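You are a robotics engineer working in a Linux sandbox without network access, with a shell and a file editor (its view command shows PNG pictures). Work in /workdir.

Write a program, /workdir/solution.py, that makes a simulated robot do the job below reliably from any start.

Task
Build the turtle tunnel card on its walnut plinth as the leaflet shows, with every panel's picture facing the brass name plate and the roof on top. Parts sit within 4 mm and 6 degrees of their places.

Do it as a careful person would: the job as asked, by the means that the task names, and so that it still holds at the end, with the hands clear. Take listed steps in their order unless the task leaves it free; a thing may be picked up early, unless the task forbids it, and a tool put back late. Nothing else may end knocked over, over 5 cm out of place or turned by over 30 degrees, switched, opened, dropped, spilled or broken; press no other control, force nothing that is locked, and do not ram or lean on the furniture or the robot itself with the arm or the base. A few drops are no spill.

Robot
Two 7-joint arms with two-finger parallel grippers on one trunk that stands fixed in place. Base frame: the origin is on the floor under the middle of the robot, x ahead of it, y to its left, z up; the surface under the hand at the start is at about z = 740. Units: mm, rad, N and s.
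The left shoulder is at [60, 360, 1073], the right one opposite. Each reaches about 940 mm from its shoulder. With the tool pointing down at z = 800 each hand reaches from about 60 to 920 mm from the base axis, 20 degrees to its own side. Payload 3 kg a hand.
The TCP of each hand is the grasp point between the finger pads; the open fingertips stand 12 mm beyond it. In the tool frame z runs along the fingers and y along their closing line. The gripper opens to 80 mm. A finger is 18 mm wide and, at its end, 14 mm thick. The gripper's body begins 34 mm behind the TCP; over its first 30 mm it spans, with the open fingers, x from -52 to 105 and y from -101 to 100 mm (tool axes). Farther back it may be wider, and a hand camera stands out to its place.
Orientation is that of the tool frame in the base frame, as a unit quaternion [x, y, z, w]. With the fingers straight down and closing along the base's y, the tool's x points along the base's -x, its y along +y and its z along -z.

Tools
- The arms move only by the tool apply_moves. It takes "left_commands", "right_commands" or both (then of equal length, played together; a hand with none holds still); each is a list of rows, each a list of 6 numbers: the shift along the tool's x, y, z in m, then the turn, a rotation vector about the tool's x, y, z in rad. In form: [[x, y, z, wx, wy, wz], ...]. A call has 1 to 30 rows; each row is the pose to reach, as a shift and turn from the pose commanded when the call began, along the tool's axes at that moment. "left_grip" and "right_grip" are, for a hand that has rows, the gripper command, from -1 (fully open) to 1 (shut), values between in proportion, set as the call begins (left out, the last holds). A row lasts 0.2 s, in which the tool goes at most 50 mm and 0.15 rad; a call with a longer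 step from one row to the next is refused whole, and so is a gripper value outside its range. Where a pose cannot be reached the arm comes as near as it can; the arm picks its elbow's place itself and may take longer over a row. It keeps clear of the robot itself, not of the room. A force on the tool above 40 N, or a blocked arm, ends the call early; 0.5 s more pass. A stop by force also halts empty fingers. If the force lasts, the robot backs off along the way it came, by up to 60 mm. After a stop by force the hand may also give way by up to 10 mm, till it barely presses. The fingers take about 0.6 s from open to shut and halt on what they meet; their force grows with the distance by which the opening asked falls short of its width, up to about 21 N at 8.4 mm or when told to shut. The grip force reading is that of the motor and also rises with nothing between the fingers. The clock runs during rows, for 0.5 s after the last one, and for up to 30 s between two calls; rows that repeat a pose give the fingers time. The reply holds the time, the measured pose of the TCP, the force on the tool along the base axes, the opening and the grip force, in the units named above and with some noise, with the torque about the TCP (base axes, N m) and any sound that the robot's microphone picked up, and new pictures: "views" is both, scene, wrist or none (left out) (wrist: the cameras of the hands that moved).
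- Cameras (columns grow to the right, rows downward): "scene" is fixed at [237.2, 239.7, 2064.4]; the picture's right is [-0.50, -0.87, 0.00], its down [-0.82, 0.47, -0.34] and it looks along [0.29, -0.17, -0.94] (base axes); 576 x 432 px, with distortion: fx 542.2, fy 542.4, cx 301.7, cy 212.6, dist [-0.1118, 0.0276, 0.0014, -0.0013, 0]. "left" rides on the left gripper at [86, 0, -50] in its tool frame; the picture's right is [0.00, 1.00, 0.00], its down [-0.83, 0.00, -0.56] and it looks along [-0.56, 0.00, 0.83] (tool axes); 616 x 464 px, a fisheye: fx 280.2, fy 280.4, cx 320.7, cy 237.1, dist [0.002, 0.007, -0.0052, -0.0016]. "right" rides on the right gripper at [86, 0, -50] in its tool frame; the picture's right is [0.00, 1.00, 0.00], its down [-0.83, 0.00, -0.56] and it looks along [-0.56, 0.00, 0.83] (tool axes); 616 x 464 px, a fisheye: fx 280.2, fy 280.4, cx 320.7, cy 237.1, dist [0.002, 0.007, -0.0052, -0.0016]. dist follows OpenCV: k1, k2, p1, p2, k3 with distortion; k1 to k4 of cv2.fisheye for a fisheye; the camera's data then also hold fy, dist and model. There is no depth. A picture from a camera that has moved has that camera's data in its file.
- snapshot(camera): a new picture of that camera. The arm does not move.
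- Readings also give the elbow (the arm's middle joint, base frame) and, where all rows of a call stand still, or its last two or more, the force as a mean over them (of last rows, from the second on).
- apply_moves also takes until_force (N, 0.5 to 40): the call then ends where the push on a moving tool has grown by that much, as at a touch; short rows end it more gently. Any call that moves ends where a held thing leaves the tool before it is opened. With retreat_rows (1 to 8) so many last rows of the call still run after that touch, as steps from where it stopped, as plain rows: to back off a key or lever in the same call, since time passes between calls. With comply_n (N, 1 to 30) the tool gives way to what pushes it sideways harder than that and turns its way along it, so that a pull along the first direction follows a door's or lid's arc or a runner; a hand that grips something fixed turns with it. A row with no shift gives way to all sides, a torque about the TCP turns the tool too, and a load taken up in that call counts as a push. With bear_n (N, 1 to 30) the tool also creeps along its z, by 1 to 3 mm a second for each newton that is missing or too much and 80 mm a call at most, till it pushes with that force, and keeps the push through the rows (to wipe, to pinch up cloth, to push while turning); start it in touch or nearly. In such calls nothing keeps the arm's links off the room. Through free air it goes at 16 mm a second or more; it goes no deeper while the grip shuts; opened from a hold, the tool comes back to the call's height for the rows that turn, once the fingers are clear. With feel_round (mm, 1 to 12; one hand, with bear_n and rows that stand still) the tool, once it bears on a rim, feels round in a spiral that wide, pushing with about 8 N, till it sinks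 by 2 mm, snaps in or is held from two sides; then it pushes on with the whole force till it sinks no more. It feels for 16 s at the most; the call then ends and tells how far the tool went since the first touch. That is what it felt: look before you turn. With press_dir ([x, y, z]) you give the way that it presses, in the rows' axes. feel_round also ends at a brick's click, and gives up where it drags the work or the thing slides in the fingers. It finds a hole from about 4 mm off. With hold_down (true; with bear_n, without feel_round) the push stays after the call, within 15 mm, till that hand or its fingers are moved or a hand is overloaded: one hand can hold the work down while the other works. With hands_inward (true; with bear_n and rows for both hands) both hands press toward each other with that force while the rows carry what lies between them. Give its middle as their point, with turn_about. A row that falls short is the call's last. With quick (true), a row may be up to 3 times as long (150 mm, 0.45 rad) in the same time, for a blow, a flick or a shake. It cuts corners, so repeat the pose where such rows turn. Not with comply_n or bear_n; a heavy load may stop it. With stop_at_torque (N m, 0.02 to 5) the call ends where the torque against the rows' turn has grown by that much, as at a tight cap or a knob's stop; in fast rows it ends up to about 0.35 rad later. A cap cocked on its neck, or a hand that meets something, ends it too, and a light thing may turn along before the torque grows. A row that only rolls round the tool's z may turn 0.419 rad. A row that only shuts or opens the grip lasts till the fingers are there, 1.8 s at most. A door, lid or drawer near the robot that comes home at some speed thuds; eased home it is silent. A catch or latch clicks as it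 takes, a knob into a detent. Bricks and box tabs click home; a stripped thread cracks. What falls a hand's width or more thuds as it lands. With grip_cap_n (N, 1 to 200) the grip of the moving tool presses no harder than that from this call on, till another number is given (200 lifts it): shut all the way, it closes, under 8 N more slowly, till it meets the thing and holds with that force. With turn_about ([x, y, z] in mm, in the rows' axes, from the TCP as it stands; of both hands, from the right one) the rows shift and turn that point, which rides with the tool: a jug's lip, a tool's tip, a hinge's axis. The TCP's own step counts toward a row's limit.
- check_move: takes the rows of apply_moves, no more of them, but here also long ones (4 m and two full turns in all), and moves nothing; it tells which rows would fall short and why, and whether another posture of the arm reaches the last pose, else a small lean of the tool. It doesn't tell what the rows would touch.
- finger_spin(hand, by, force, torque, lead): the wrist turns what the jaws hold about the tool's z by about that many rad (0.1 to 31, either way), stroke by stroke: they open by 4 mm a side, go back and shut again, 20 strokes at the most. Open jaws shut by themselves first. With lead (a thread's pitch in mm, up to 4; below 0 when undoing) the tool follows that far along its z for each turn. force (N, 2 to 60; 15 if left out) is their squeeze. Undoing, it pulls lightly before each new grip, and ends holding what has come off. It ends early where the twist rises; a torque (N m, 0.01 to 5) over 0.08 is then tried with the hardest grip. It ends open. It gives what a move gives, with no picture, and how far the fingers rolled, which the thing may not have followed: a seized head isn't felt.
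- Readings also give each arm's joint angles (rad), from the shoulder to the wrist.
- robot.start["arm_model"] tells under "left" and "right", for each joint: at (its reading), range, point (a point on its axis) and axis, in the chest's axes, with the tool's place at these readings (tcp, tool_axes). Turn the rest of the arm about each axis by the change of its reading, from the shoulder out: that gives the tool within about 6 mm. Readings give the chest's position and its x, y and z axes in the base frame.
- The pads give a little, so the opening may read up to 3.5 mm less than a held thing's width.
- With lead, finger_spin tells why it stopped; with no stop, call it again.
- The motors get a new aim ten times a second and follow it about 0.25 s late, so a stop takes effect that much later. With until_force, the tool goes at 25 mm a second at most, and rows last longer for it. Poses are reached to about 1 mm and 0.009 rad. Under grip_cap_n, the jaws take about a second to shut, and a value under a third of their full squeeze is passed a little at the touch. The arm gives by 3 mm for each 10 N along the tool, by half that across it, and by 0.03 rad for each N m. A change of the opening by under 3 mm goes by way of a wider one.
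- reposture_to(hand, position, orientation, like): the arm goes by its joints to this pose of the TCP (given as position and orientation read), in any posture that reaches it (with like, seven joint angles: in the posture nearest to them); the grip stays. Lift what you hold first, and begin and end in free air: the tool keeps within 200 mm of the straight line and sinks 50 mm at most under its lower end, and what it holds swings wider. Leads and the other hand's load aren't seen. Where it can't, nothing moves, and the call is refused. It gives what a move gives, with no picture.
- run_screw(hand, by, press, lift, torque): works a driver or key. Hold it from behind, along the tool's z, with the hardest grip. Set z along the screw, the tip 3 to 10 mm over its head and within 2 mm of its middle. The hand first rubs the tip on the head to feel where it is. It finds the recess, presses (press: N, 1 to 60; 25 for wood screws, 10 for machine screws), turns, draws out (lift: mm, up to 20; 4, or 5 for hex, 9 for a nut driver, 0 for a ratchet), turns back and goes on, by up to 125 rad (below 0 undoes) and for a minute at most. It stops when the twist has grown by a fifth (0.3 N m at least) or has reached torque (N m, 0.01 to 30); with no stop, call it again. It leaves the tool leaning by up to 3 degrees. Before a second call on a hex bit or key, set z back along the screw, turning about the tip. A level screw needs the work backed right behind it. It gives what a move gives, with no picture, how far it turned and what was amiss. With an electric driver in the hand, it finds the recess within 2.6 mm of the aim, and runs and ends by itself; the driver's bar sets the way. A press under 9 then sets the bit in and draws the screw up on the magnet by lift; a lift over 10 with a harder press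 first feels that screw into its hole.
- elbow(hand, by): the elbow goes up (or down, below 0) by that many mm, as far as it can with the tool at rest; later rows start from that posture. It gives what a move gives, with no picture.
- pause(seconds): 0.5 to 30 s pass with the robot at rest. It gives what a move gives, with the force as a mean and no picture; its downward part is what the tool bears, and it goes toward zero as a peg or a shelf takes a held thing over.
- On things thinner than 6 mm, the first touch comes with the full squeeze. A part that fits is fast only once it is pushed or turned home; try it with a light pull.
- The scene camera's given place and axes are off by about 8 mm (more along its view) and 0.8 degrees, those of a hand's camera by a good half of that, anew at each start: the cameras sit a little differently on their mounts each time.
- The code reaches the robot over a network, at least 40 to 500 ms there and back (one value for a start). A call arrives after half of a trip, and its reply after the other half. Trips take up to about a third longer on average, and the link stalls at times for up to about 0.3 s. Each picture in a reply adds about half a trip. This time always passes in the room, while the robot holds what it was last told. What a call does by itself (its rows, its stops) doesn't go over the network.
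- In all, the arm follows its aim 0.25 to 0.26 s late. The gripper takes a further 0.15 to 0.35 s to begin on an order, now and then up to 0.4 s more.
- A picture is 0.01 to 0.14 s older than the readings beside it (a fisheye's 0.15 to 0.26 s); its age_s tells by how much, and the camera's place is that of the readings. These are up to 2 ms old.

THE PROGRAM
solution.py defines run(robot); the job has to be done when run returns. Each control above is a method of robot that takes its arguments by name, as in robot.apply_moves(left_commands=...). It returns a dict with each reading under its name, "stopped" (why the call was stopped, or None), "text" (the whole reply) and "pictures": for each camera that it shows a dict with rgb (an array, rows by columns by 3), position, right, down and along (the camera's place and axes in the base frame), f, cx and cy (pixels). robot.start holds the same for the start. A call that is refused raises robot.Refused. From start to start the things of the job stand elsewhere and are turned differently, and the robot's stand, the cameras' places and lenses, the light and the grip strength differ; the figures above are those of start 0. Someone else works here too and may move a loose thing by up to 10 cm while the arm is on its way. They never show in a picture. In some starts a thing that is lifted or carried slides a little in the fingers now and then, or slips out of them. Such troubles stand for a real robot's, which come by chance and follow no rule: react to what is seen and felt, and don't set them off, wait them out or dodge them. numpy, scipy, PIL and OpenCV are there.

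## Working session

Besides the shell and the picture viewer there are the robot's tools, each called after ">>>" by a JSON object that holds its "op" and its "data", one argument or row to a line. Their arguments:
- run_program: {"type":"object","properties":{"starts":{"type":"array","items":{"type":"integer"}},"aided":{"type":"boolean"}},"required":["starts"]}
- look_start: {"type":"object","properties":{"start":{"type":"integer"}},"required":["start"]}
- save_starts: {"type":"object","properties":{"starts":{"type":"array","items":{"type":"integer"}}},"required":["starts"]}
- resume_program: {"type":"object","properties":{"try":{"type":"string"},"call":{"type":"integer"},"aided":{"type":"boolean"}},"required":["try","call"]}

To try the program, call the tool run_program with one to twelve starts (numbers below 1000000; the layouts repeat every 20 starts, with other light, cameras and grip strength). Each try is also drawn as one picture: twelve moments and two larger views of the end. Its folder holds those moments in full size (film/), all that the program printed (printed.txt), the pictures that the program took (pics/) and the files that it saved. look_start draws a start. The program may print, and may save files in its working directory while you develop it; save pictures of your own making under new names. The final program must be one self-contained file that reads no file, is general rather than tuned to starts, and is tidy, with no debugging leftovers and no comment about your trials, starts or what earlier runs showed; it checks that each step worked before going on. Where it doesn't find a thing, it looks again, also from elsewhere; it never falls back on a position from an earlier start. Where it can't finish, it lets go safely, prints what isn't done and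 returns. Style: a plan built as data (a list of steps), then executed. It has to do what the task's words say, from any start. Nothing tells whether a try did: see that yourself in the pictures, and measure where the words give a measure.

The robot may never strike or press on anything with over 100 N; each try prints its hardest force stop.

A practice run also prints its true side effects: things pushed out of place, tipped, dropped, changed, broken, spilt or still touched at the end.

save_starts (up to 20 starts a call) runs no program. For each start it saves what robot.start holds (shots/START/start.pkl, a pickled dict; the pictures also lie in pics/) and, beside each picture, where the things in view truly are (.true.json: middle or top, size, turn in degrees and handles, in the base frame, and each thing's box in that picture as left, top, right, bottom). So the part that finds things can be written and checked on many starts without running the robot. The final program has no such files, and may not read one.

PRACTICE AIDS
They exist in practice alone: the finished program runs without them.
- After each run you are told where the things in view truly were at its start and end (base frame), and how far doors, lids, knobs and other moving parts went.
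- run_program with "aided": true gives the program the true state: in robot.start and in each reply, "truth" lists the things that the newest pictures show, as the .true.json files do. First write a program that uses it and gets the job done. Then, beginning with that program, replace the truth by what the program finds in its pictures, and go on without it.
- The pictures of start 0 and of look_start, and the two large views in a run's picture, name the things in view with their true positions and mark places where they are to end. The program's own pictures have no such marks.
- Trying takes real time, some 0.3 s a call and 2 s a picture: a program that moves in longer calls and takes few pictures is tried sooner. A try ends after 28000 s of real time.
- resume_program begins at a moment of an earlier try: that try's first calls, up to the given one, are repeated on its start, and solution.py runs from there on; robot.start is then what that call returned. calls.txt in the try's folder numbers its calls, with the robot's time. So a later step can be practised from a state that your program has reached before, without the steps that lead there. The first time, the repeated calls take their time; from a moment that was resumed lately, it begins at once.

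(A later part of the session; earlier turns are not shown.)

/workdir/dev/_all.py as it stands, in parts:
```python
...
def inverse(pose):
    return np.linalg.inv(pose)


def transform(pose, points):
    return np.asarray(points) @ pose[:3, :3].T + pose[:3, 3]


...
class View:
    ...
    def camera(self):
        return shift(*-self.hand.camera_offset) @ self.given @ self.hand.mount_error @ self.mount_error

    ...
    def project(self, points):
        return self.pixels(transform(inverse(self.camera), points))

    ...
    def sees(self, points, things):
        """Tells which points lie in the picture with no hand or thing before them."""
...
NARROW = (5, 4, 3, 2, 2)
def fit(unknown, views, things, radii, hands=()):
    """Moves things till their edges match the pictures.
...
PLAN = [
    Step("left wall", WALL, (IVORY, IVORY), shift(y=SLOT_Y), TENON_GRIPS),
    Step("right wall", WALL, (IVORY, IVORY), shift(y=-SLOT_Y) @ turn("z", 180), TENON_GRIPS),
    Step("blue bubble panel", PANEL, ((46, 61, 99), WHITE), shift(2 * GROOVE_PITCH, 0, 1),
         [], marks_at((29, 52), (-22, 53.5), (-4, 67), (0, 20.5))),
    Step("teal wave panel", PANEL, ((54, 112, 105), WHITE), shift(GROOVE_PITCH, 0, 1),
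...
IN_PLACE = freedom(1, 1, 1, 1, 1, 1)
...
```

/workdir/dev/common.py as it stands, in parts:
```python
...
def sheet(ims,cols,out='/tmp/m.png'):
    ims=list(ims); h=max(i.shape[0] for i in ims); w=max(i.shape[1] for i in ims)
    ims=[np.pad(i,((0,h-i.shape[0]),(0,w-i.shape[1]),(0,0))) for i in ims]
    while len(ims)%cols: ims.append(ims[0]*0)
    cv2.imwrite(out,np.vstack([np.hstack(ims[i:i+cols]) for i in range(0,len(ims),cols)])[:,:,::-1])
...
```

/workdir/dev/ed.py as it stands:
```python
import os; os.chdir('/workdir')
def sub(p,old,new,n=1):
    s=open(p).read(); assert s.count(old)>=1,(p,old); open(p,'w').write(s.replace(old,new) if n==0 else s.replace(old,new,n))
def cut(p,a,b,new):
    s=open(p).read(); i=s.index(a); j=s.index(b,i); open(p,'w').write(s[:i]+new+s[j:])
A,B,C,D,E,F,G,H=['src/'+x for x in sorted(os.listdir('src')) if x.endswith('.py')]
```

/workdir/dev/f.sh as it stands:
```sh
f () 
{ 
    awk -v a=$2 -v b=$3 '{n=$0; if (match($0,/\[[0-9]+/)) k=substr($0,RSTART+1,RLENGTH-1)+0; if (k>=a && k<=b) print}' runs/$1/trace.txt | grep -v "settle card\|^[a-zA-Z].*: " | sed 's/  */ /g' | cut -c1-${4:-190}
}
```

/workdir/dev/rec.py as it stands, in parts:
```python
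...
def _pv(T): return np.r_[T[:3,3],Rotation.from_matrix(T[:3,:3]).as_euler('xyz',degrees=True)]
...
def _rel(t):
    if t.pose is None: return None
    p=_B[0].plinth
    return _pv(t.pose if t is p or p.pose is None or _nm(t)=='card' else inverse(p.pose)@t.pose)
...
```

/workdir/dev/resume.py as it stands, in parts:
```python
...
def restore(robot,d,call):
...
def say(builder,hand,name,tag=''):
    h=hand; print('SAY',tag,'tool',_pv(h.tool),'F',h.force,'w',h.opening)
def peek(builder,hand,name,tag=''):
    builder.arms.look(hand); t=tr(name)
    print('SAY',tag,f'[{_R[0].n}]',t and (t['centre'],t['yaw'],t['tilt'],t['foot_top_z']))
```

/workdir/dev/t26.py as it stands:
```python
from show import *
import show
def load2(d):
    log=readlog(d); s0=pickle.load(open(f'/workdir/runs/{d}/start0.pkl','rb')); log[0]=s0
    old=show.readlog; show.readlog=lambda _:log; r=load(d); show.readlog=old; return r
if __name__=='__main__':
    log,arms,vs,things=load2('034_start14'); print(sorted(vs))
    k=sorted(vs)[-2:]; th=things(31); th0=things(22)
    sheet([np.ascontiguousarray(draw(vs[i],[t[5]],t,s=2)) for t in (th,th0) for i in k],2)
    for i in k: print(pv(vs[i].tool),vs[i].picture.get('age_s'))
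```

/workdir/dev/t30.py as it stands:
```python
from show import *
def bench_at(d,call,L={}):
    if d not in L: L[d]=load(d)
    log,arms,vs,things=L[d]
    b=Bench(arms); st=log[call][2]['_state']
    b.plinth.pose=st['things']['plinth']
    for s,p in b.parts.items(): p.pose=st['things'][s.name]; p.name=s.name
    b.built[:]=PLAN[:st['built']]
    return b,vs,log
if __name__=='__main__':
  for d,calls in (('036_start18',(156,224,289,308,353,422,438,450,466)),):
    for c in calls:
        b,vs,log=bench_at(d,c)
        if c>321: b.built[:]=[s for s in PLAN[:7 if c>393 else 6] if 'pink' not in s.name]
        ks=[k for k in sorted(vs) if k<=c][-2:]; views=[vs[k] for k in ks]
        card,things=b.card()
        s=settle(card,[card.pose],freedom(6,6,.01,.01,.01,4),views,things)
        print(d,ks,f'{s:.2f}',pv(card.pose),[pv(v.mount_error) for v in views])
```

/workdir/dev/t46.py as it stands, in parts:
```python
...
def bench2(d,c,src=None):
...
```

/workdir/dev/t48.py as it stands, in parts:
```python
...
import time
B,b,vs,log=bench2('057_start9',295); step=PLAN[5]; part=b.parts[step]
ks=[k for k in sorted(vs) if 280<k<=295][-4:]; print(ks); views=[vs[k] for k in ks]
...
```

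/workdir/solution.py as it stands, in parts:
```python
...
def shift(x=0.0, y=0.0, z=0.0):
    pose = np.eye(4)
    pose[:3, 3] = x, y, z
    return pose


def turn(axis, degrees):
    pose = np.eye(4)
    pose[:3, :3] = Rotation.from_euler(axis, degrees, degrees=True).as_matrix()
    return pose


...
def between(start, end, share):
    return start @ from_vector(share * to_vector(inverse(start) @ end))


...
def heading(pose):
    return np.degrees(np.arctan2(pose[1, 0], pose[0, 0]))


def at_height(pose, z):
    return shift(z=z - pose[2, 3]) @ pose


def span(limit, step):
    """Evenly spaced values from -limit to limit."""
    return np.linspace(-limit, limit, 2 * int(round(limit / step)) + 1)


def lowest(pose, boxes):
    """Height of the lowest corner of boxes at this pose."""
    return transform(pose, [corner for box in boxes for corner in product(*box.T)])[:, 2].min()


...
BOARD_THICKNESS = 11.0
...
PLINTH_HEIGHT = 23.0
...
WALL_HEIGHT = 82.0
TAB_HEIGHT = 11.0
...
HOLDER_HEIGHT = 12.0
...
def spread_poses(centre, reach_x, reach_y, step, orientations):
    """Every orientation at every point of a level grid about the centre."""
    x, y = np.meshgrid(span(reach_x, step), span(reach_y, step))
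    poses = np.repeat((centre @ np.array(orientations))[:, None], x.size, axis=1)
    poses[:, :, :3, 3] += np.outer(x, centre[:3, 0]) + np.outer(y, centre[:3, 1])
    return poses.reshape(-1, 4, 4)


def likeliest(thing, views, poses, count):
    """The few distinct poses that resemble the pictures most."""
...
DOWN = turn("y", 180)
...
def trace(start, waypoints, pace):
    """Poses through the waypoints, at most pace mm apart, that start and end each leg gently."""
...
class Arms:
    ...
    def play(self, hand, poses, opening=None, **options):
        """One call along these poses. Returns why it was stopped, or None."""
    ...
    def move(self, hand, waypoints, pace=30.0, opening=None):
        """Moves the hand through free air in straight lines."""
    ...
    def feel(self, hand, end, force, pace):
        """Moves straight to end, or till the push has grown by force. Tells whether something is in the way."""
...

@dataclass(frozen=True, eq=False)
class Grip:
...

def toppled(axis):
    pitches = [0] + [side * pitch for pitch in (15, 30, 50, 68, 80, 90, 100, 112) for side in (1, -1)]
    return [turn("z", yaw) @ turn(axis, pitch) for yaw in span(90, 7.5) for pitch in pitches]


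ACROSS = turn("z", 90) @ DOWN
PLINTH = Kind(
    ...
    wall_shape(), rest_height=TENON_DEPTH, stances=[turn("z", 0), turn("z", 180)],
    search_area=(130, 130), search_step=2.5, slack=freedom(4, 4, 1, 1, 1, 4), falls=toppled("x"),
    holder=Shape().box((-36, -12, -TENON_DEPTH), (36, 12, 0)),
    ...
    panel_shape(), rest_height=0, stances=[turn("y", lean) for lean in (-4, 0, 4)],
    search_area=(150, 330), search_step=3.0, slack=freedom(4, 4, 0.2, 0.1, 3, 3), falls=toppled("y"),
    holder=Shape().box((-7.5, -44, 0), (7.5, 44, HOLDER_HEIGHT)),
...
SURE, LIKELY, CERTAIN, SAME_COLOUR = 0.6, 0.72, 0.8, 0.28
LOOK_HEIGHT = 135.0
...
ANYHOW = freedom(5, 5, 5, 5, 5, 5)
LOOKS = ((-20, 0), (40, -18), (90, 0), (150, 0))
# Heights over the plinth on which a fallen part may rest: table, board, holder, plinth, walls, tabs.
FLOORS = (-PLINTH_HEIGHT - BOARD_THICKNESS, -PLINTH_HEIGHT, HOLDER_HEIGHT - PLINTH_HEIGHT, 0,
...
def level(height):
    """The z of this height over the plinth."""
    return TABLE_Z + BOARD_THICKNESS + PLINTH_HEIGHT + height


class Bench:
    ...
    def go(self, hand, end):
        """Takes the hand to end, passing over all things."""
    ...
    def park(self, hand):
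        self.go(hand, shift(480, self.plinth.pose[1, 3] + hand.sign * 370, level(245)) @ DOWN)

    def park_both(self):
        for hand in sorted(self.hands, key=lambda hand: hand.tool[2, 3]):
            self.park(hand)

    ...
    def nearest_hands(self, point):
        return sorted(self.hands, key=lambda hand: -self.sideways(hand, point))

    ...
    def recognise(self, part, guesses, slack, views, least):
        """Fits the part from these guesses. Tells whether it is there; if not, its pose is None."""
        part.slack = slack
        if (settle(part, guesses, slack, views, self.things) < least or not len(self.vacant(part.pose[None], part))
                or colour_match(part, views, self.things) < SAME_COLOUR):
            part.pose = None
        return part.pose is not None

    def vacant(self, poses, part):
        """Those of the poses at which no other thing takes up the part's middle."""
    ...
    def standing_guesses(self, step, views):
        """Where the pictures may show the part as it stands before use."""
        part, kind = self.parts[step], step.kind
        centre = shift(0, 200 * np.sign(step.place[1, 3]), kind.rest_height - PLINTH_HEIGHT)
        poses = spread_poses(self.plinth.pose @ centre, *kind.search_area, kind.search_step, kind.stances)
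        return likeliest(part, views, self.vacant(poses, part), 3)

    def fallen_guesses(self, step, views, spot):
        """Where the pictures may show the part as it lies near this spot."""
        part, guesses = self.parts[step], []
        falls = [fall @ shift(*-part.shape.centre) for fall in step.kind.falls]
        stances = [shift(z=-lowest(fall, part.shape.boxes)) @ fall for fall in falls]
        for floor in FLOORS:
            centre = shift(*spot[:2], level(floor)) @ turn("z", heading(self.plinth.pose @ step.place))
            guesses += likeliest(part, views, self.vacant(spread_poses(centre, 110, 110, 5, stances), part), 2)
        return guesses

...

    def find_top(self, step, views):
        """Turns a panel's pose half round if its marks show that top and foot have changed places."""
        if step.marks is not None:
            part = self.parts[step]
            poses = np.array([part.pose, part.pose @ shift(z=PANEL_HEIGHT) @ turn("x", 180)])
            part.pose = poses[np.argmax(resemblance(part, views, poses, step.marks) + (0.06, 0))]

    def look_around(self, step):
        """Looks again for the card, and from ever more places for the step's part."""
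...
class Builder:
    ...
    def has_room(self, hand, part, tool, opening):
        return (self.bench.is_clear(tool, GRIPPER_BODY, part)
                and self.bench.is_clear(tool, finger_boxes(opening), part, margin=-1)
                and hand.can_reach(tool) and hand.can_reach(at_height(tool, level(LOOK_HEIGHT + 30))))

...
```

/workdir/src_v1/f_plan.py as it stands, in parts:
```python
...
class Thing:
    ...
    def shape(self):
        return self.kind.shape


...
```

View /tmp/m.png

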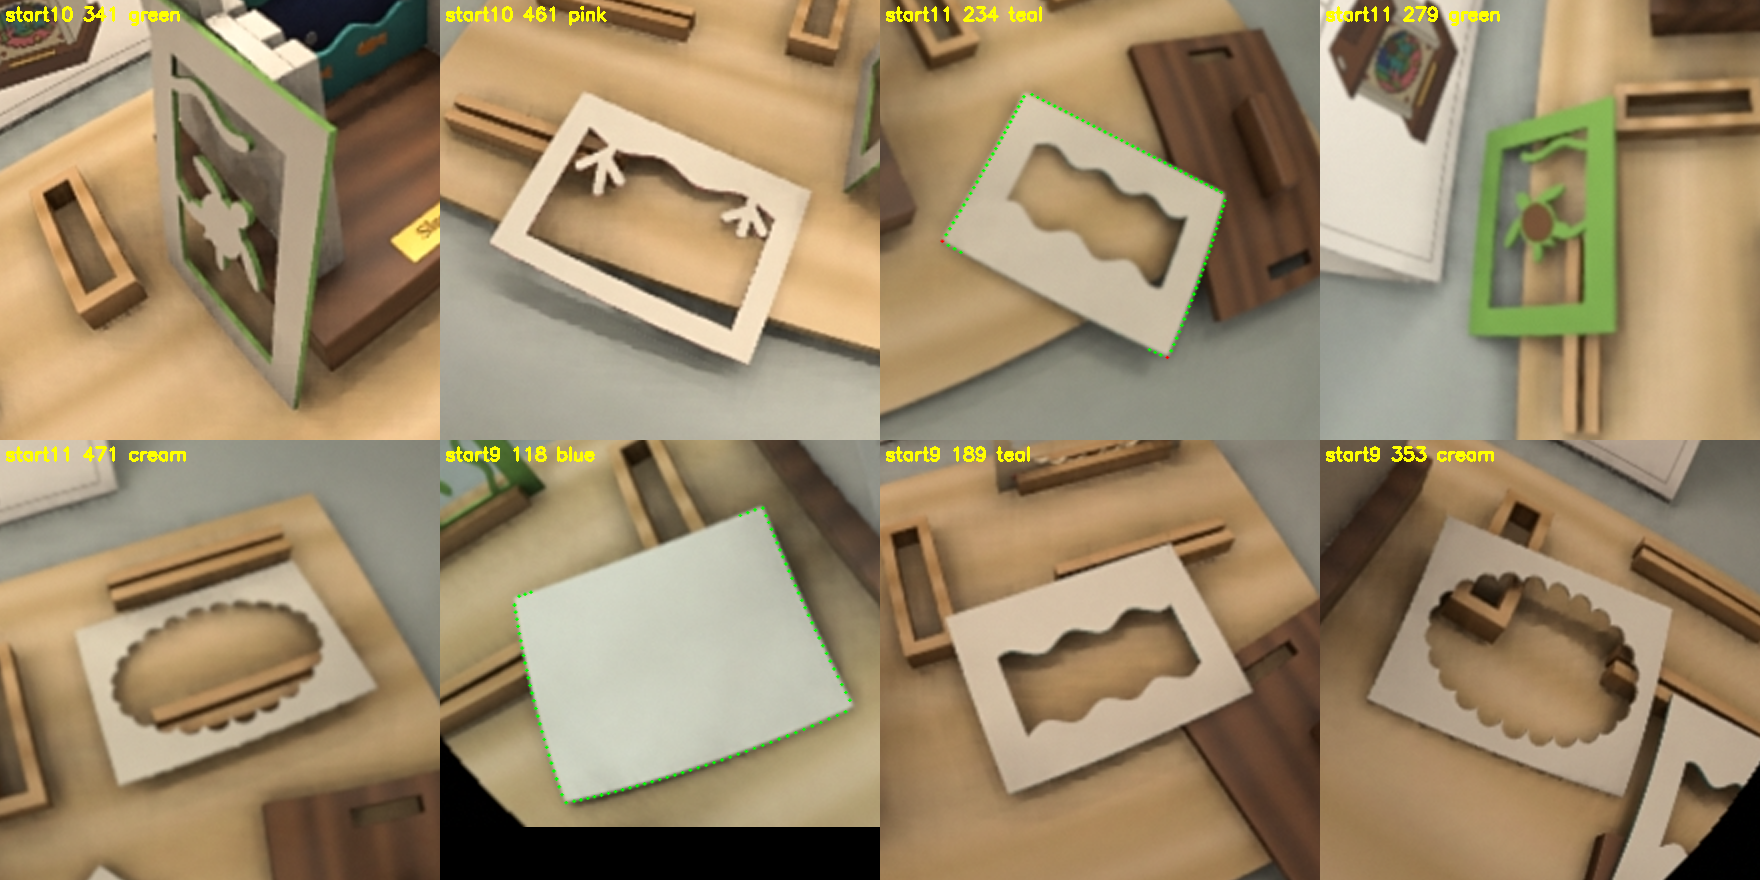

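```bash
cd /workdir; . dev/f.sh; f 057_start11 300 345 170 | grep -v measure; echo; f 057_start11 470 524 170 | grep -v measure; echo; f 057_start10 460 512 170 | grep -v measure
```

```text
 [304] settle green turt [-53.34 -20.9 -23.02 0.02 0.47 3.88] sup 0.53 col 0.30 moved [2.98 3.91]
 [304] settle green turt [ 69.92 178.4 -1.28 179.25 65.39 179.75] sup 0.90 col 0.60 moved [233.24 114.61] c [742.69 208.67 755.41] [([744.0, 209.0, 758.0], -89.0, 114)]
== green turtle panel [304 t=709.4 cpu=518] left [-4. 48.5 44. 0. 84. 0. ] 8
 [312] settle green turt [ 70.61 178.35 -0.71 179.24 65.61 179.75] sup 0.99 col 0.61 moved [0.89 0.22] c [743.44 208.62 756.12] [([744.0, 209.0, 758.0], -89.0, 114)]
 [314 t=760.7] left at [750.1 257.7 764.7] F [-0.2 -0.6 0.1] w 21.5 STOP stopped in row 10 (left hand): the force on the tool changed by as much as was asked; the 
 [315 t=762.5] left at [750.2 257.8 764.7] F [0.4 0.2 0.3] w 11.8 
 [321] NOTE: heard: thud, thud
 [345] settle green turt [-49.71 -4.67 -22.94 0.01 -0.11 0.06] sup 0.69 col 0.20 moved [7.47 0.13]
 [345] settle green turt [-90.35 139.94 -22.66 1.39 70.46 -58.17] sup 0.99 col 0.64 moved [146.78 89.47] c [565.47 136.83 764.09] [([566.0, 137.0, 765.0], -150.0, 70)]
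 [345] TROUBLE no grip gets at the part

 [477] settle cream wind [ 44.06 -222.65 -22.81 -0.02 8.82 -0.13] sup 0.42 col 0.48 moved [26.07 4.82]
 [477] settle cream wind [ 72.04 -221.63 -21.02 -8.57 -78.91 7.87] sup 0.99 col 0.91 moved [54.08 83.03] c [ 671.66 -190.66 759.94] [([672.0, -191.0, 761.0], -90.0, 79)]
 [482 t=1171.3] right at [ 641.5 -228.4 796.2] F [0.6 0.2 0.5] w 79.9 STOP stopped in row 13 (right hand): the force on the tool changed by as much as was asked; the
 [489 t=1182.6] right at [ 650.8 -195.8 844.5] F [-0.3 0.2 0. ] w 0.0 
 [490 t=1184.0] right at [ 650.8 -195.8 844.5] F [-0.6 -0.3 0.3] w 0.0 
 [490] TROUBLE the fingers did not get hold of the part
 [509] settle cream wind [ 45.17 -210.66 -22.87 0.1 7.84 0.92] sup 0.35 col 0.41 moved [0.69 3.95]
 [509] settle cream wind [ 79.01 -207.01 -9.31 167.47 -89.87 -167.85] sup 0.98 col 0.93 moved [36.78 94.12] c [ 677.38 -176.3 763.95] [([677.0, -176.0, 764.0], -90.0, 90)
== cream window panel [509 t=1219.9 cpu=814] right [ 4. -49.5 43. 0. 84. 180. ] 8
 [517] settle cream wind [ 79.02 -207.01 -9.88 15.49 -89.88 -15.84] sup 0.99 col 0.93 moved [0.57 0.24] c [ 677.39 -176.31 763.55] [([677.0, -176.0, 764.0], -90.0, 90)]
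 [519 t=1272.9] right at [ 674.4 -226.2 776.8] F [-0.6 -0.7 0.5] w 18.5 STOP stopped in row 9 (right hand): the force on the tool changed by as much as was asked; the 
 [520 t=1274.8] right at [ 674.4 -226.2 777. ] F [ 0.9 -0.7 0.6] w 8.5 

 [467] settle pink coral [-132.82 165.45 -23.51 -0.02 5.36 0.66] sup 0.40 col 0.26 moved [6.86 9.38]
 [467] settle pink coral [-70.88 160.27 -15.91 89.63 -81.12 -92.69] sup 0.91 col 0.78 moved [55.77 86.59] c [525.22 191.54 758.01] [([524.0, 192.0, 760.0], -93.0, 90)]
== pink coral panel [467 t=1301.1 cpu=1042] left [ 4. -49. 53. 0. 84. 180.] 8
 [475] settle pink coral [-72.09 160.49 -15.13 87.74 -81.19 -90.83] sup 0.99 col 0.85 moved [1.45 0.3 ] c [524.02 191.76 758.99] [([524.0, 192.0, 760.0], -93.0, 90)]
 [477 t=1355.3] left at [509.3 142.4 767.7] F [-0.5 0.3 0.2] w 20.4 STOP stopped in row 8 (left hand): the force on the tool changed by as much as was asked; the c
 [478] TROUBLE the fingers did not get hold of the part
 [500] settle pink coral [-132.68 164.71 -23.12 0.05 -4.42 -1.18] sup 0.40 col 0.24 moved [0.74 1.25]
 [500] settle pink coral [-71.66 160.54 -14.31 89.61 -80.99 -92.69] sup 0.99 col 0.86 moved [61.12 86.6 ] c [524.01 191.67 759.61] [([524.0, 192.0, 760.0], -93.0, 90)]
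== pink coral panel [500 t=1403.3 cpu=1117] left [ 4. -49. 53. 0. 84. 180.] 8
 [508] settle pink coral [-71.66 160.6 -14.76 88.66 -81.05 -91.74] sup 0.99 col 0.87 moved [0.45 0.16] c [524.02 191.73 759.26] [([524.0, 192.0, 760.0], -93.0, 90)]
 [510 t=1457.1] left at [508.5 141.9 767.5] F [-0.5 0.9 1.3] w 19.7 STOP stopped in row 8 (left hand): the force on the tool changed by as much as was asked; the c
 [511] TROUBLE the fingers did not get hold of the part
```

```bash
cd /workdir/dev; cat > t50.py <<'E'
from t46 import *
ims=[]
for d,c,k in (('057_start9',200,3),('057_start11',313,4),('057_start10',476,5),('057_start11',518,6)):
    B,b,vs,log=bench2(d,c); step=PLAN[k]; part=b.parts[step]
    S=5; y,z=np.meshgrid(np.arange(62*S,-62*S,-1)/S,np.arange(86*S,-6*S,-1)/S)
    P=transform(part.pose,np.c_[0*y.ravel(),y.ravel(),z.ravel()])
    ks=[i for i in sorted(vs) if c-24<i<=c]
    def sc(i):
        v=vs[i]; r=transform(inverse(part.pose),v.camera[:3,3])-(0,0,40)
        return v.sees(P[::97],[]).mean()*abs(r[0])**2/np.linalg.norm(r)**3
    i=max(ks,key=sc); v=vs[i]; fit({part:IN_PLACE},[v],b.things,NARROW)
    P=transform(part.pose,np.c_[0*y.ravel(),y.ravel(),z.ravel()])
    px=v.project(P).reshape(*y.shape,2).astype(np.float32)
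    im=cv2.remap(v.picture['rgb'],px,None,cv2.INTER_CUBIC).copy()
    for a in range(-60,61,10):
        for e in range(0,81,10): cv2.circle(im,(int((62-a)*S),int((86-e)*S)),2,(0,0,255),-1)
        cv2.putText(im,str(a),(int((62-a)*S)-10,14),0,.45,(0,0,0),1)
    for e in range(0,81,10): cv2.putText(im,str(e),(0,int((86-e)*S)+14),0,.45,(0,0,0),1)
    ims.append(im)
sheet(ims,2)
E
python t50.py
```

```text
(no output)
```

View /tmp/m.png

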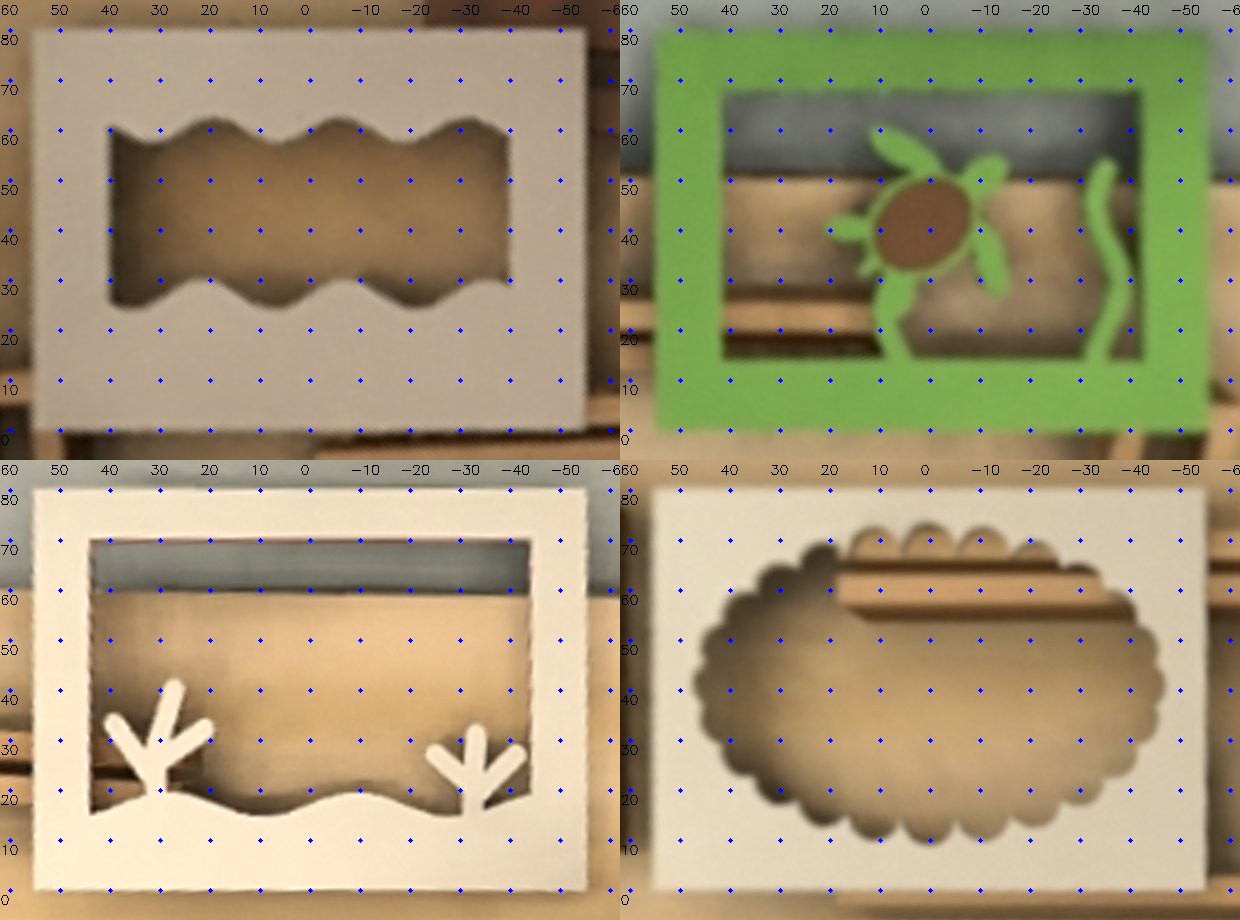

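```bash
cd /workdir/dev; cat > e60.py <<'E'
from ed import *
# ---- search: floor by floor, with side-up stances
cut(G,'    def fallen_guesses','    def find_top','''    def fallen_guesses(self, step, views, spot, floor):
        """Where the pictures may show the part as it lies on this floor near this spot."""
        part = self.parts[step]
        falls = [fall @ shift(*-part.shape.centre) for fall in step.kind.falls]
        stances = [shift(z=-lowest(fall, part.shape.boxes)) @ fall for fall in falls]
        centre = shift(*spot[:2], level(floor)) @ turn("z", heading(self.plinth.pose @ step.place))
        return likeliest(part, views, self.vacant(spread_poses(centre, 110, 110, 5, stances), part), 3)

    def find_part(self, step, views, spot):
        """Tells whether the pictures show the step's part, standing or lying."""
        part, guesses = self.parts[step], self.standing_guesses(step, views)
        if self.recognise(part, guesses, step.kind.slack, views, CERTAIN):
            return True
        for floor in FLOORS:
            guesses += self.fallen_guesses(step, views, spot, floor)
            if self.recognise(part, guesses[-3:], ANYHOW, views, CERTAIN):
                return True
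        return self.recognise(part, guesses, ANYHOW, views, LIKELY)

''')
cut(G,'# Heights over the plinth on which','@dataclass','''# Heights over the plinth on which a fallen part may rest: board, holder, table, plinth, walls, tabs.
FLOORS = (-PLINTH_HEIGHT, HOLDER_HEIGHT - PLINTH_HEIGHT, -PLINTH_HEIGHT - BOARD_THICKNESS, 0,
          WALL_HEIGHT, WALL_HEIGHT + TAB_HEIGHT)


''')
cut(F,'def toppled','ACROSS =','''def toppled(axis, normal):
    """Orientations of a flat part that has tipped about this axis, standing on its foot or on its side."""
    tipped = [turn(axis, side * pitch) for pitch in (4, 15, 30, 50, 68, 80, 90, 100, 112) for side in (1, -1)]
    sideways = [stance @ turn(normal, 90) for stance in tipped[:8]]
    return [turn("z", yaw) @ stance for yaw in span(90, 7.5) for stance in tipped + sideways]


''')
sub(F,'toppled("x")','toppled("x", "y")'); sub(F,'toppled("y")','toppled("y", "x")')
E
python e60.py; cd ..; cat > dev/x40.py <<'E'
def _run(robot):
    B=restore(robot,RUN,CALL); b=B.bench; arms=B.arms; step=PLAN[K]; panel=b.parts[step]
    b.built[:]=PLAN[:K]; panel.pose=None
    b.park_both(); b.look_around(step); hand,other=b.nearest_hands(panel.centre); b.park(other)
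    print('SAY',_rel(panel),_tm.process_time())
    away=shift(*hand.sign*70*b.plinth.pose[:3,1])
    for lean,y,z,sw in product((0,10,-10),(0,15,-15,30,-30),(40,30,50,20,60),range(0,360,15)):
        st=shift(*transform(panel.pose,(0,y,z)))@turn('z',sw)@turn('y',lean)@DOWN@shift(z=-14)
        if all(B.has_room(hand,panel,between(st,away@st,s),0) for s in (0,.3,.6,1)): break
    else: print('SAY none'); return
    print('SAY',lean,y,z,sw)
    b.go(hand,at_height(st,level(LOOK_HEIGHT))); arms.move(hand,[shift(z=15)@st],opening=0); peek(B,hand,'blue')
    arms.feel(hand,shift(z=-12)@st,3,2); say(B,hand,'')
    arms.play(hand,[hand.aim]*4+trace(hand.aim,[away@hand.aim],4),bear_n=5); say(B,hand,''); hand.aim=hand.tool; hand.aim_doubt=4
    print('SAY',_R[0].last['text'][:160].replace('\n',' '))
    arms.move(hand,[shift(z=60)@hand.aim]); peek(B,hand,'blue'); print('SAY',_pv(hand.aim)-_pv(hand.tool))
E
{ cat src/*.py dev/rec.py dev/resume.py dev/x40.py; echo "RUN,CALL,K='057_start9',107,2"; } > solution.py; python -c "import solution"
```

```text
(no output)
```

>>> {"op": "resume_program", "data": {
  "try": "057_start9",
  "call": 107,
  "aided": true
}}

```text
start 9: the program ran to its end; ended at 257 s after 28 calls; force stops 0; side effects: none; picture: runs/058_start9/film.png
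truly, at the start (base frame, mm): grooved side wall middle [672.0, 154.0, 805.0], turned -90.0 degrees; grooved side wall middle [672.0, -94.0, 805.0], turned 90.0 degrees; cream window panel middle [719.0, -202.0, 791.0], turned -90.0 degrees; pink coral panel middle [540.0, 262.0, 791.0], turned -90.0 degrees; green turtle panel middle [720.0, 262.0, 791.0], turned -90.0 degrees; teal wave panel middle [650.0, -202.0, 791.0], turned -90.0 degrees; blue bubble panel middle [630.0, 262.0, 791.0], turned -90.0 degrees; walnut roof middle [522.0, -241.0, 764.0], turned -171.0 degrees; walnut plinth middle [629.0, 30.0, 763.0], turned -90.0 degrees; tunnel card board middle [627.0, 30.0, 752.0], turned -90.0 degrees; tunnel card leaflet middle [892.0, 30.0, 873.0], turned -90.0 degrees
truly, at the end (base frame, mm): grooved side wall middle [637.0, 87.0, 813.0], turned -90.0 degrees; grooved side wall middle [637.0, -27.0, 813.0], turned 90.0 degrees; cream window panel middle [719.0, -202.0, 791.0], turned -90.0 degrees; pink coral panel middle [540.0, 262.0, 791.0], turned -90.0 degrees; green turtle panel middle [720.0, 262.0, 791.0], turned -90.0 degrees; teal wave panel middle [650.0, -202.0, 791.0], turned -90.0 degrees; blue bubble panel middle [607.0, 236.0, 760.0], turned -90.0 degrees; walnut roof middle [522.0, -241.0, 764.0], turned -171.0 degrees; walnut plinth middle [629.0, 30.0, 763.0], turned -90.0 degrees; tunnel card board middle [627.0, 30.0, 752.0], turned -90.0 degrees; tunnel card leaflet middle [892.0, 30.0, 873.0], turned -90.0 degrees
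SAY [   7.75  142.11   -6.6   170.06  -79.19 -178.54] 25.272553607
SAY 0 0 40 150
SAY  [24] ([605.0, 179.0, 761.0], -99.0, 100, [751.0, 770.0])
SAY  tool [ 605.6   178.2   776.2  -179.86   -0.08  -29.91] F [0.3 0.  0.5] w 0.2
SAY  tool [ 605.1   248.1   775.3  -179.94   -0.22  -29.91] F [-0.3 -2.8  4. ] w 0.2
SAY t: 255.1 left_position: [605.1, 248.1, 775.3] left_orientation: [0.966, -0.258, 0.002, 0.0] left_contact_force: [-0.3, -2.8, 4.0] left_wrist_torque: [0.01, -0.0
SAY  [28] ([607.0, 236.0, 760.0], -90.0, 102, [751.0, 770.0])
SAY [ 0.    0.06  0.33 -0.02 -0.03 -0.  ]
```

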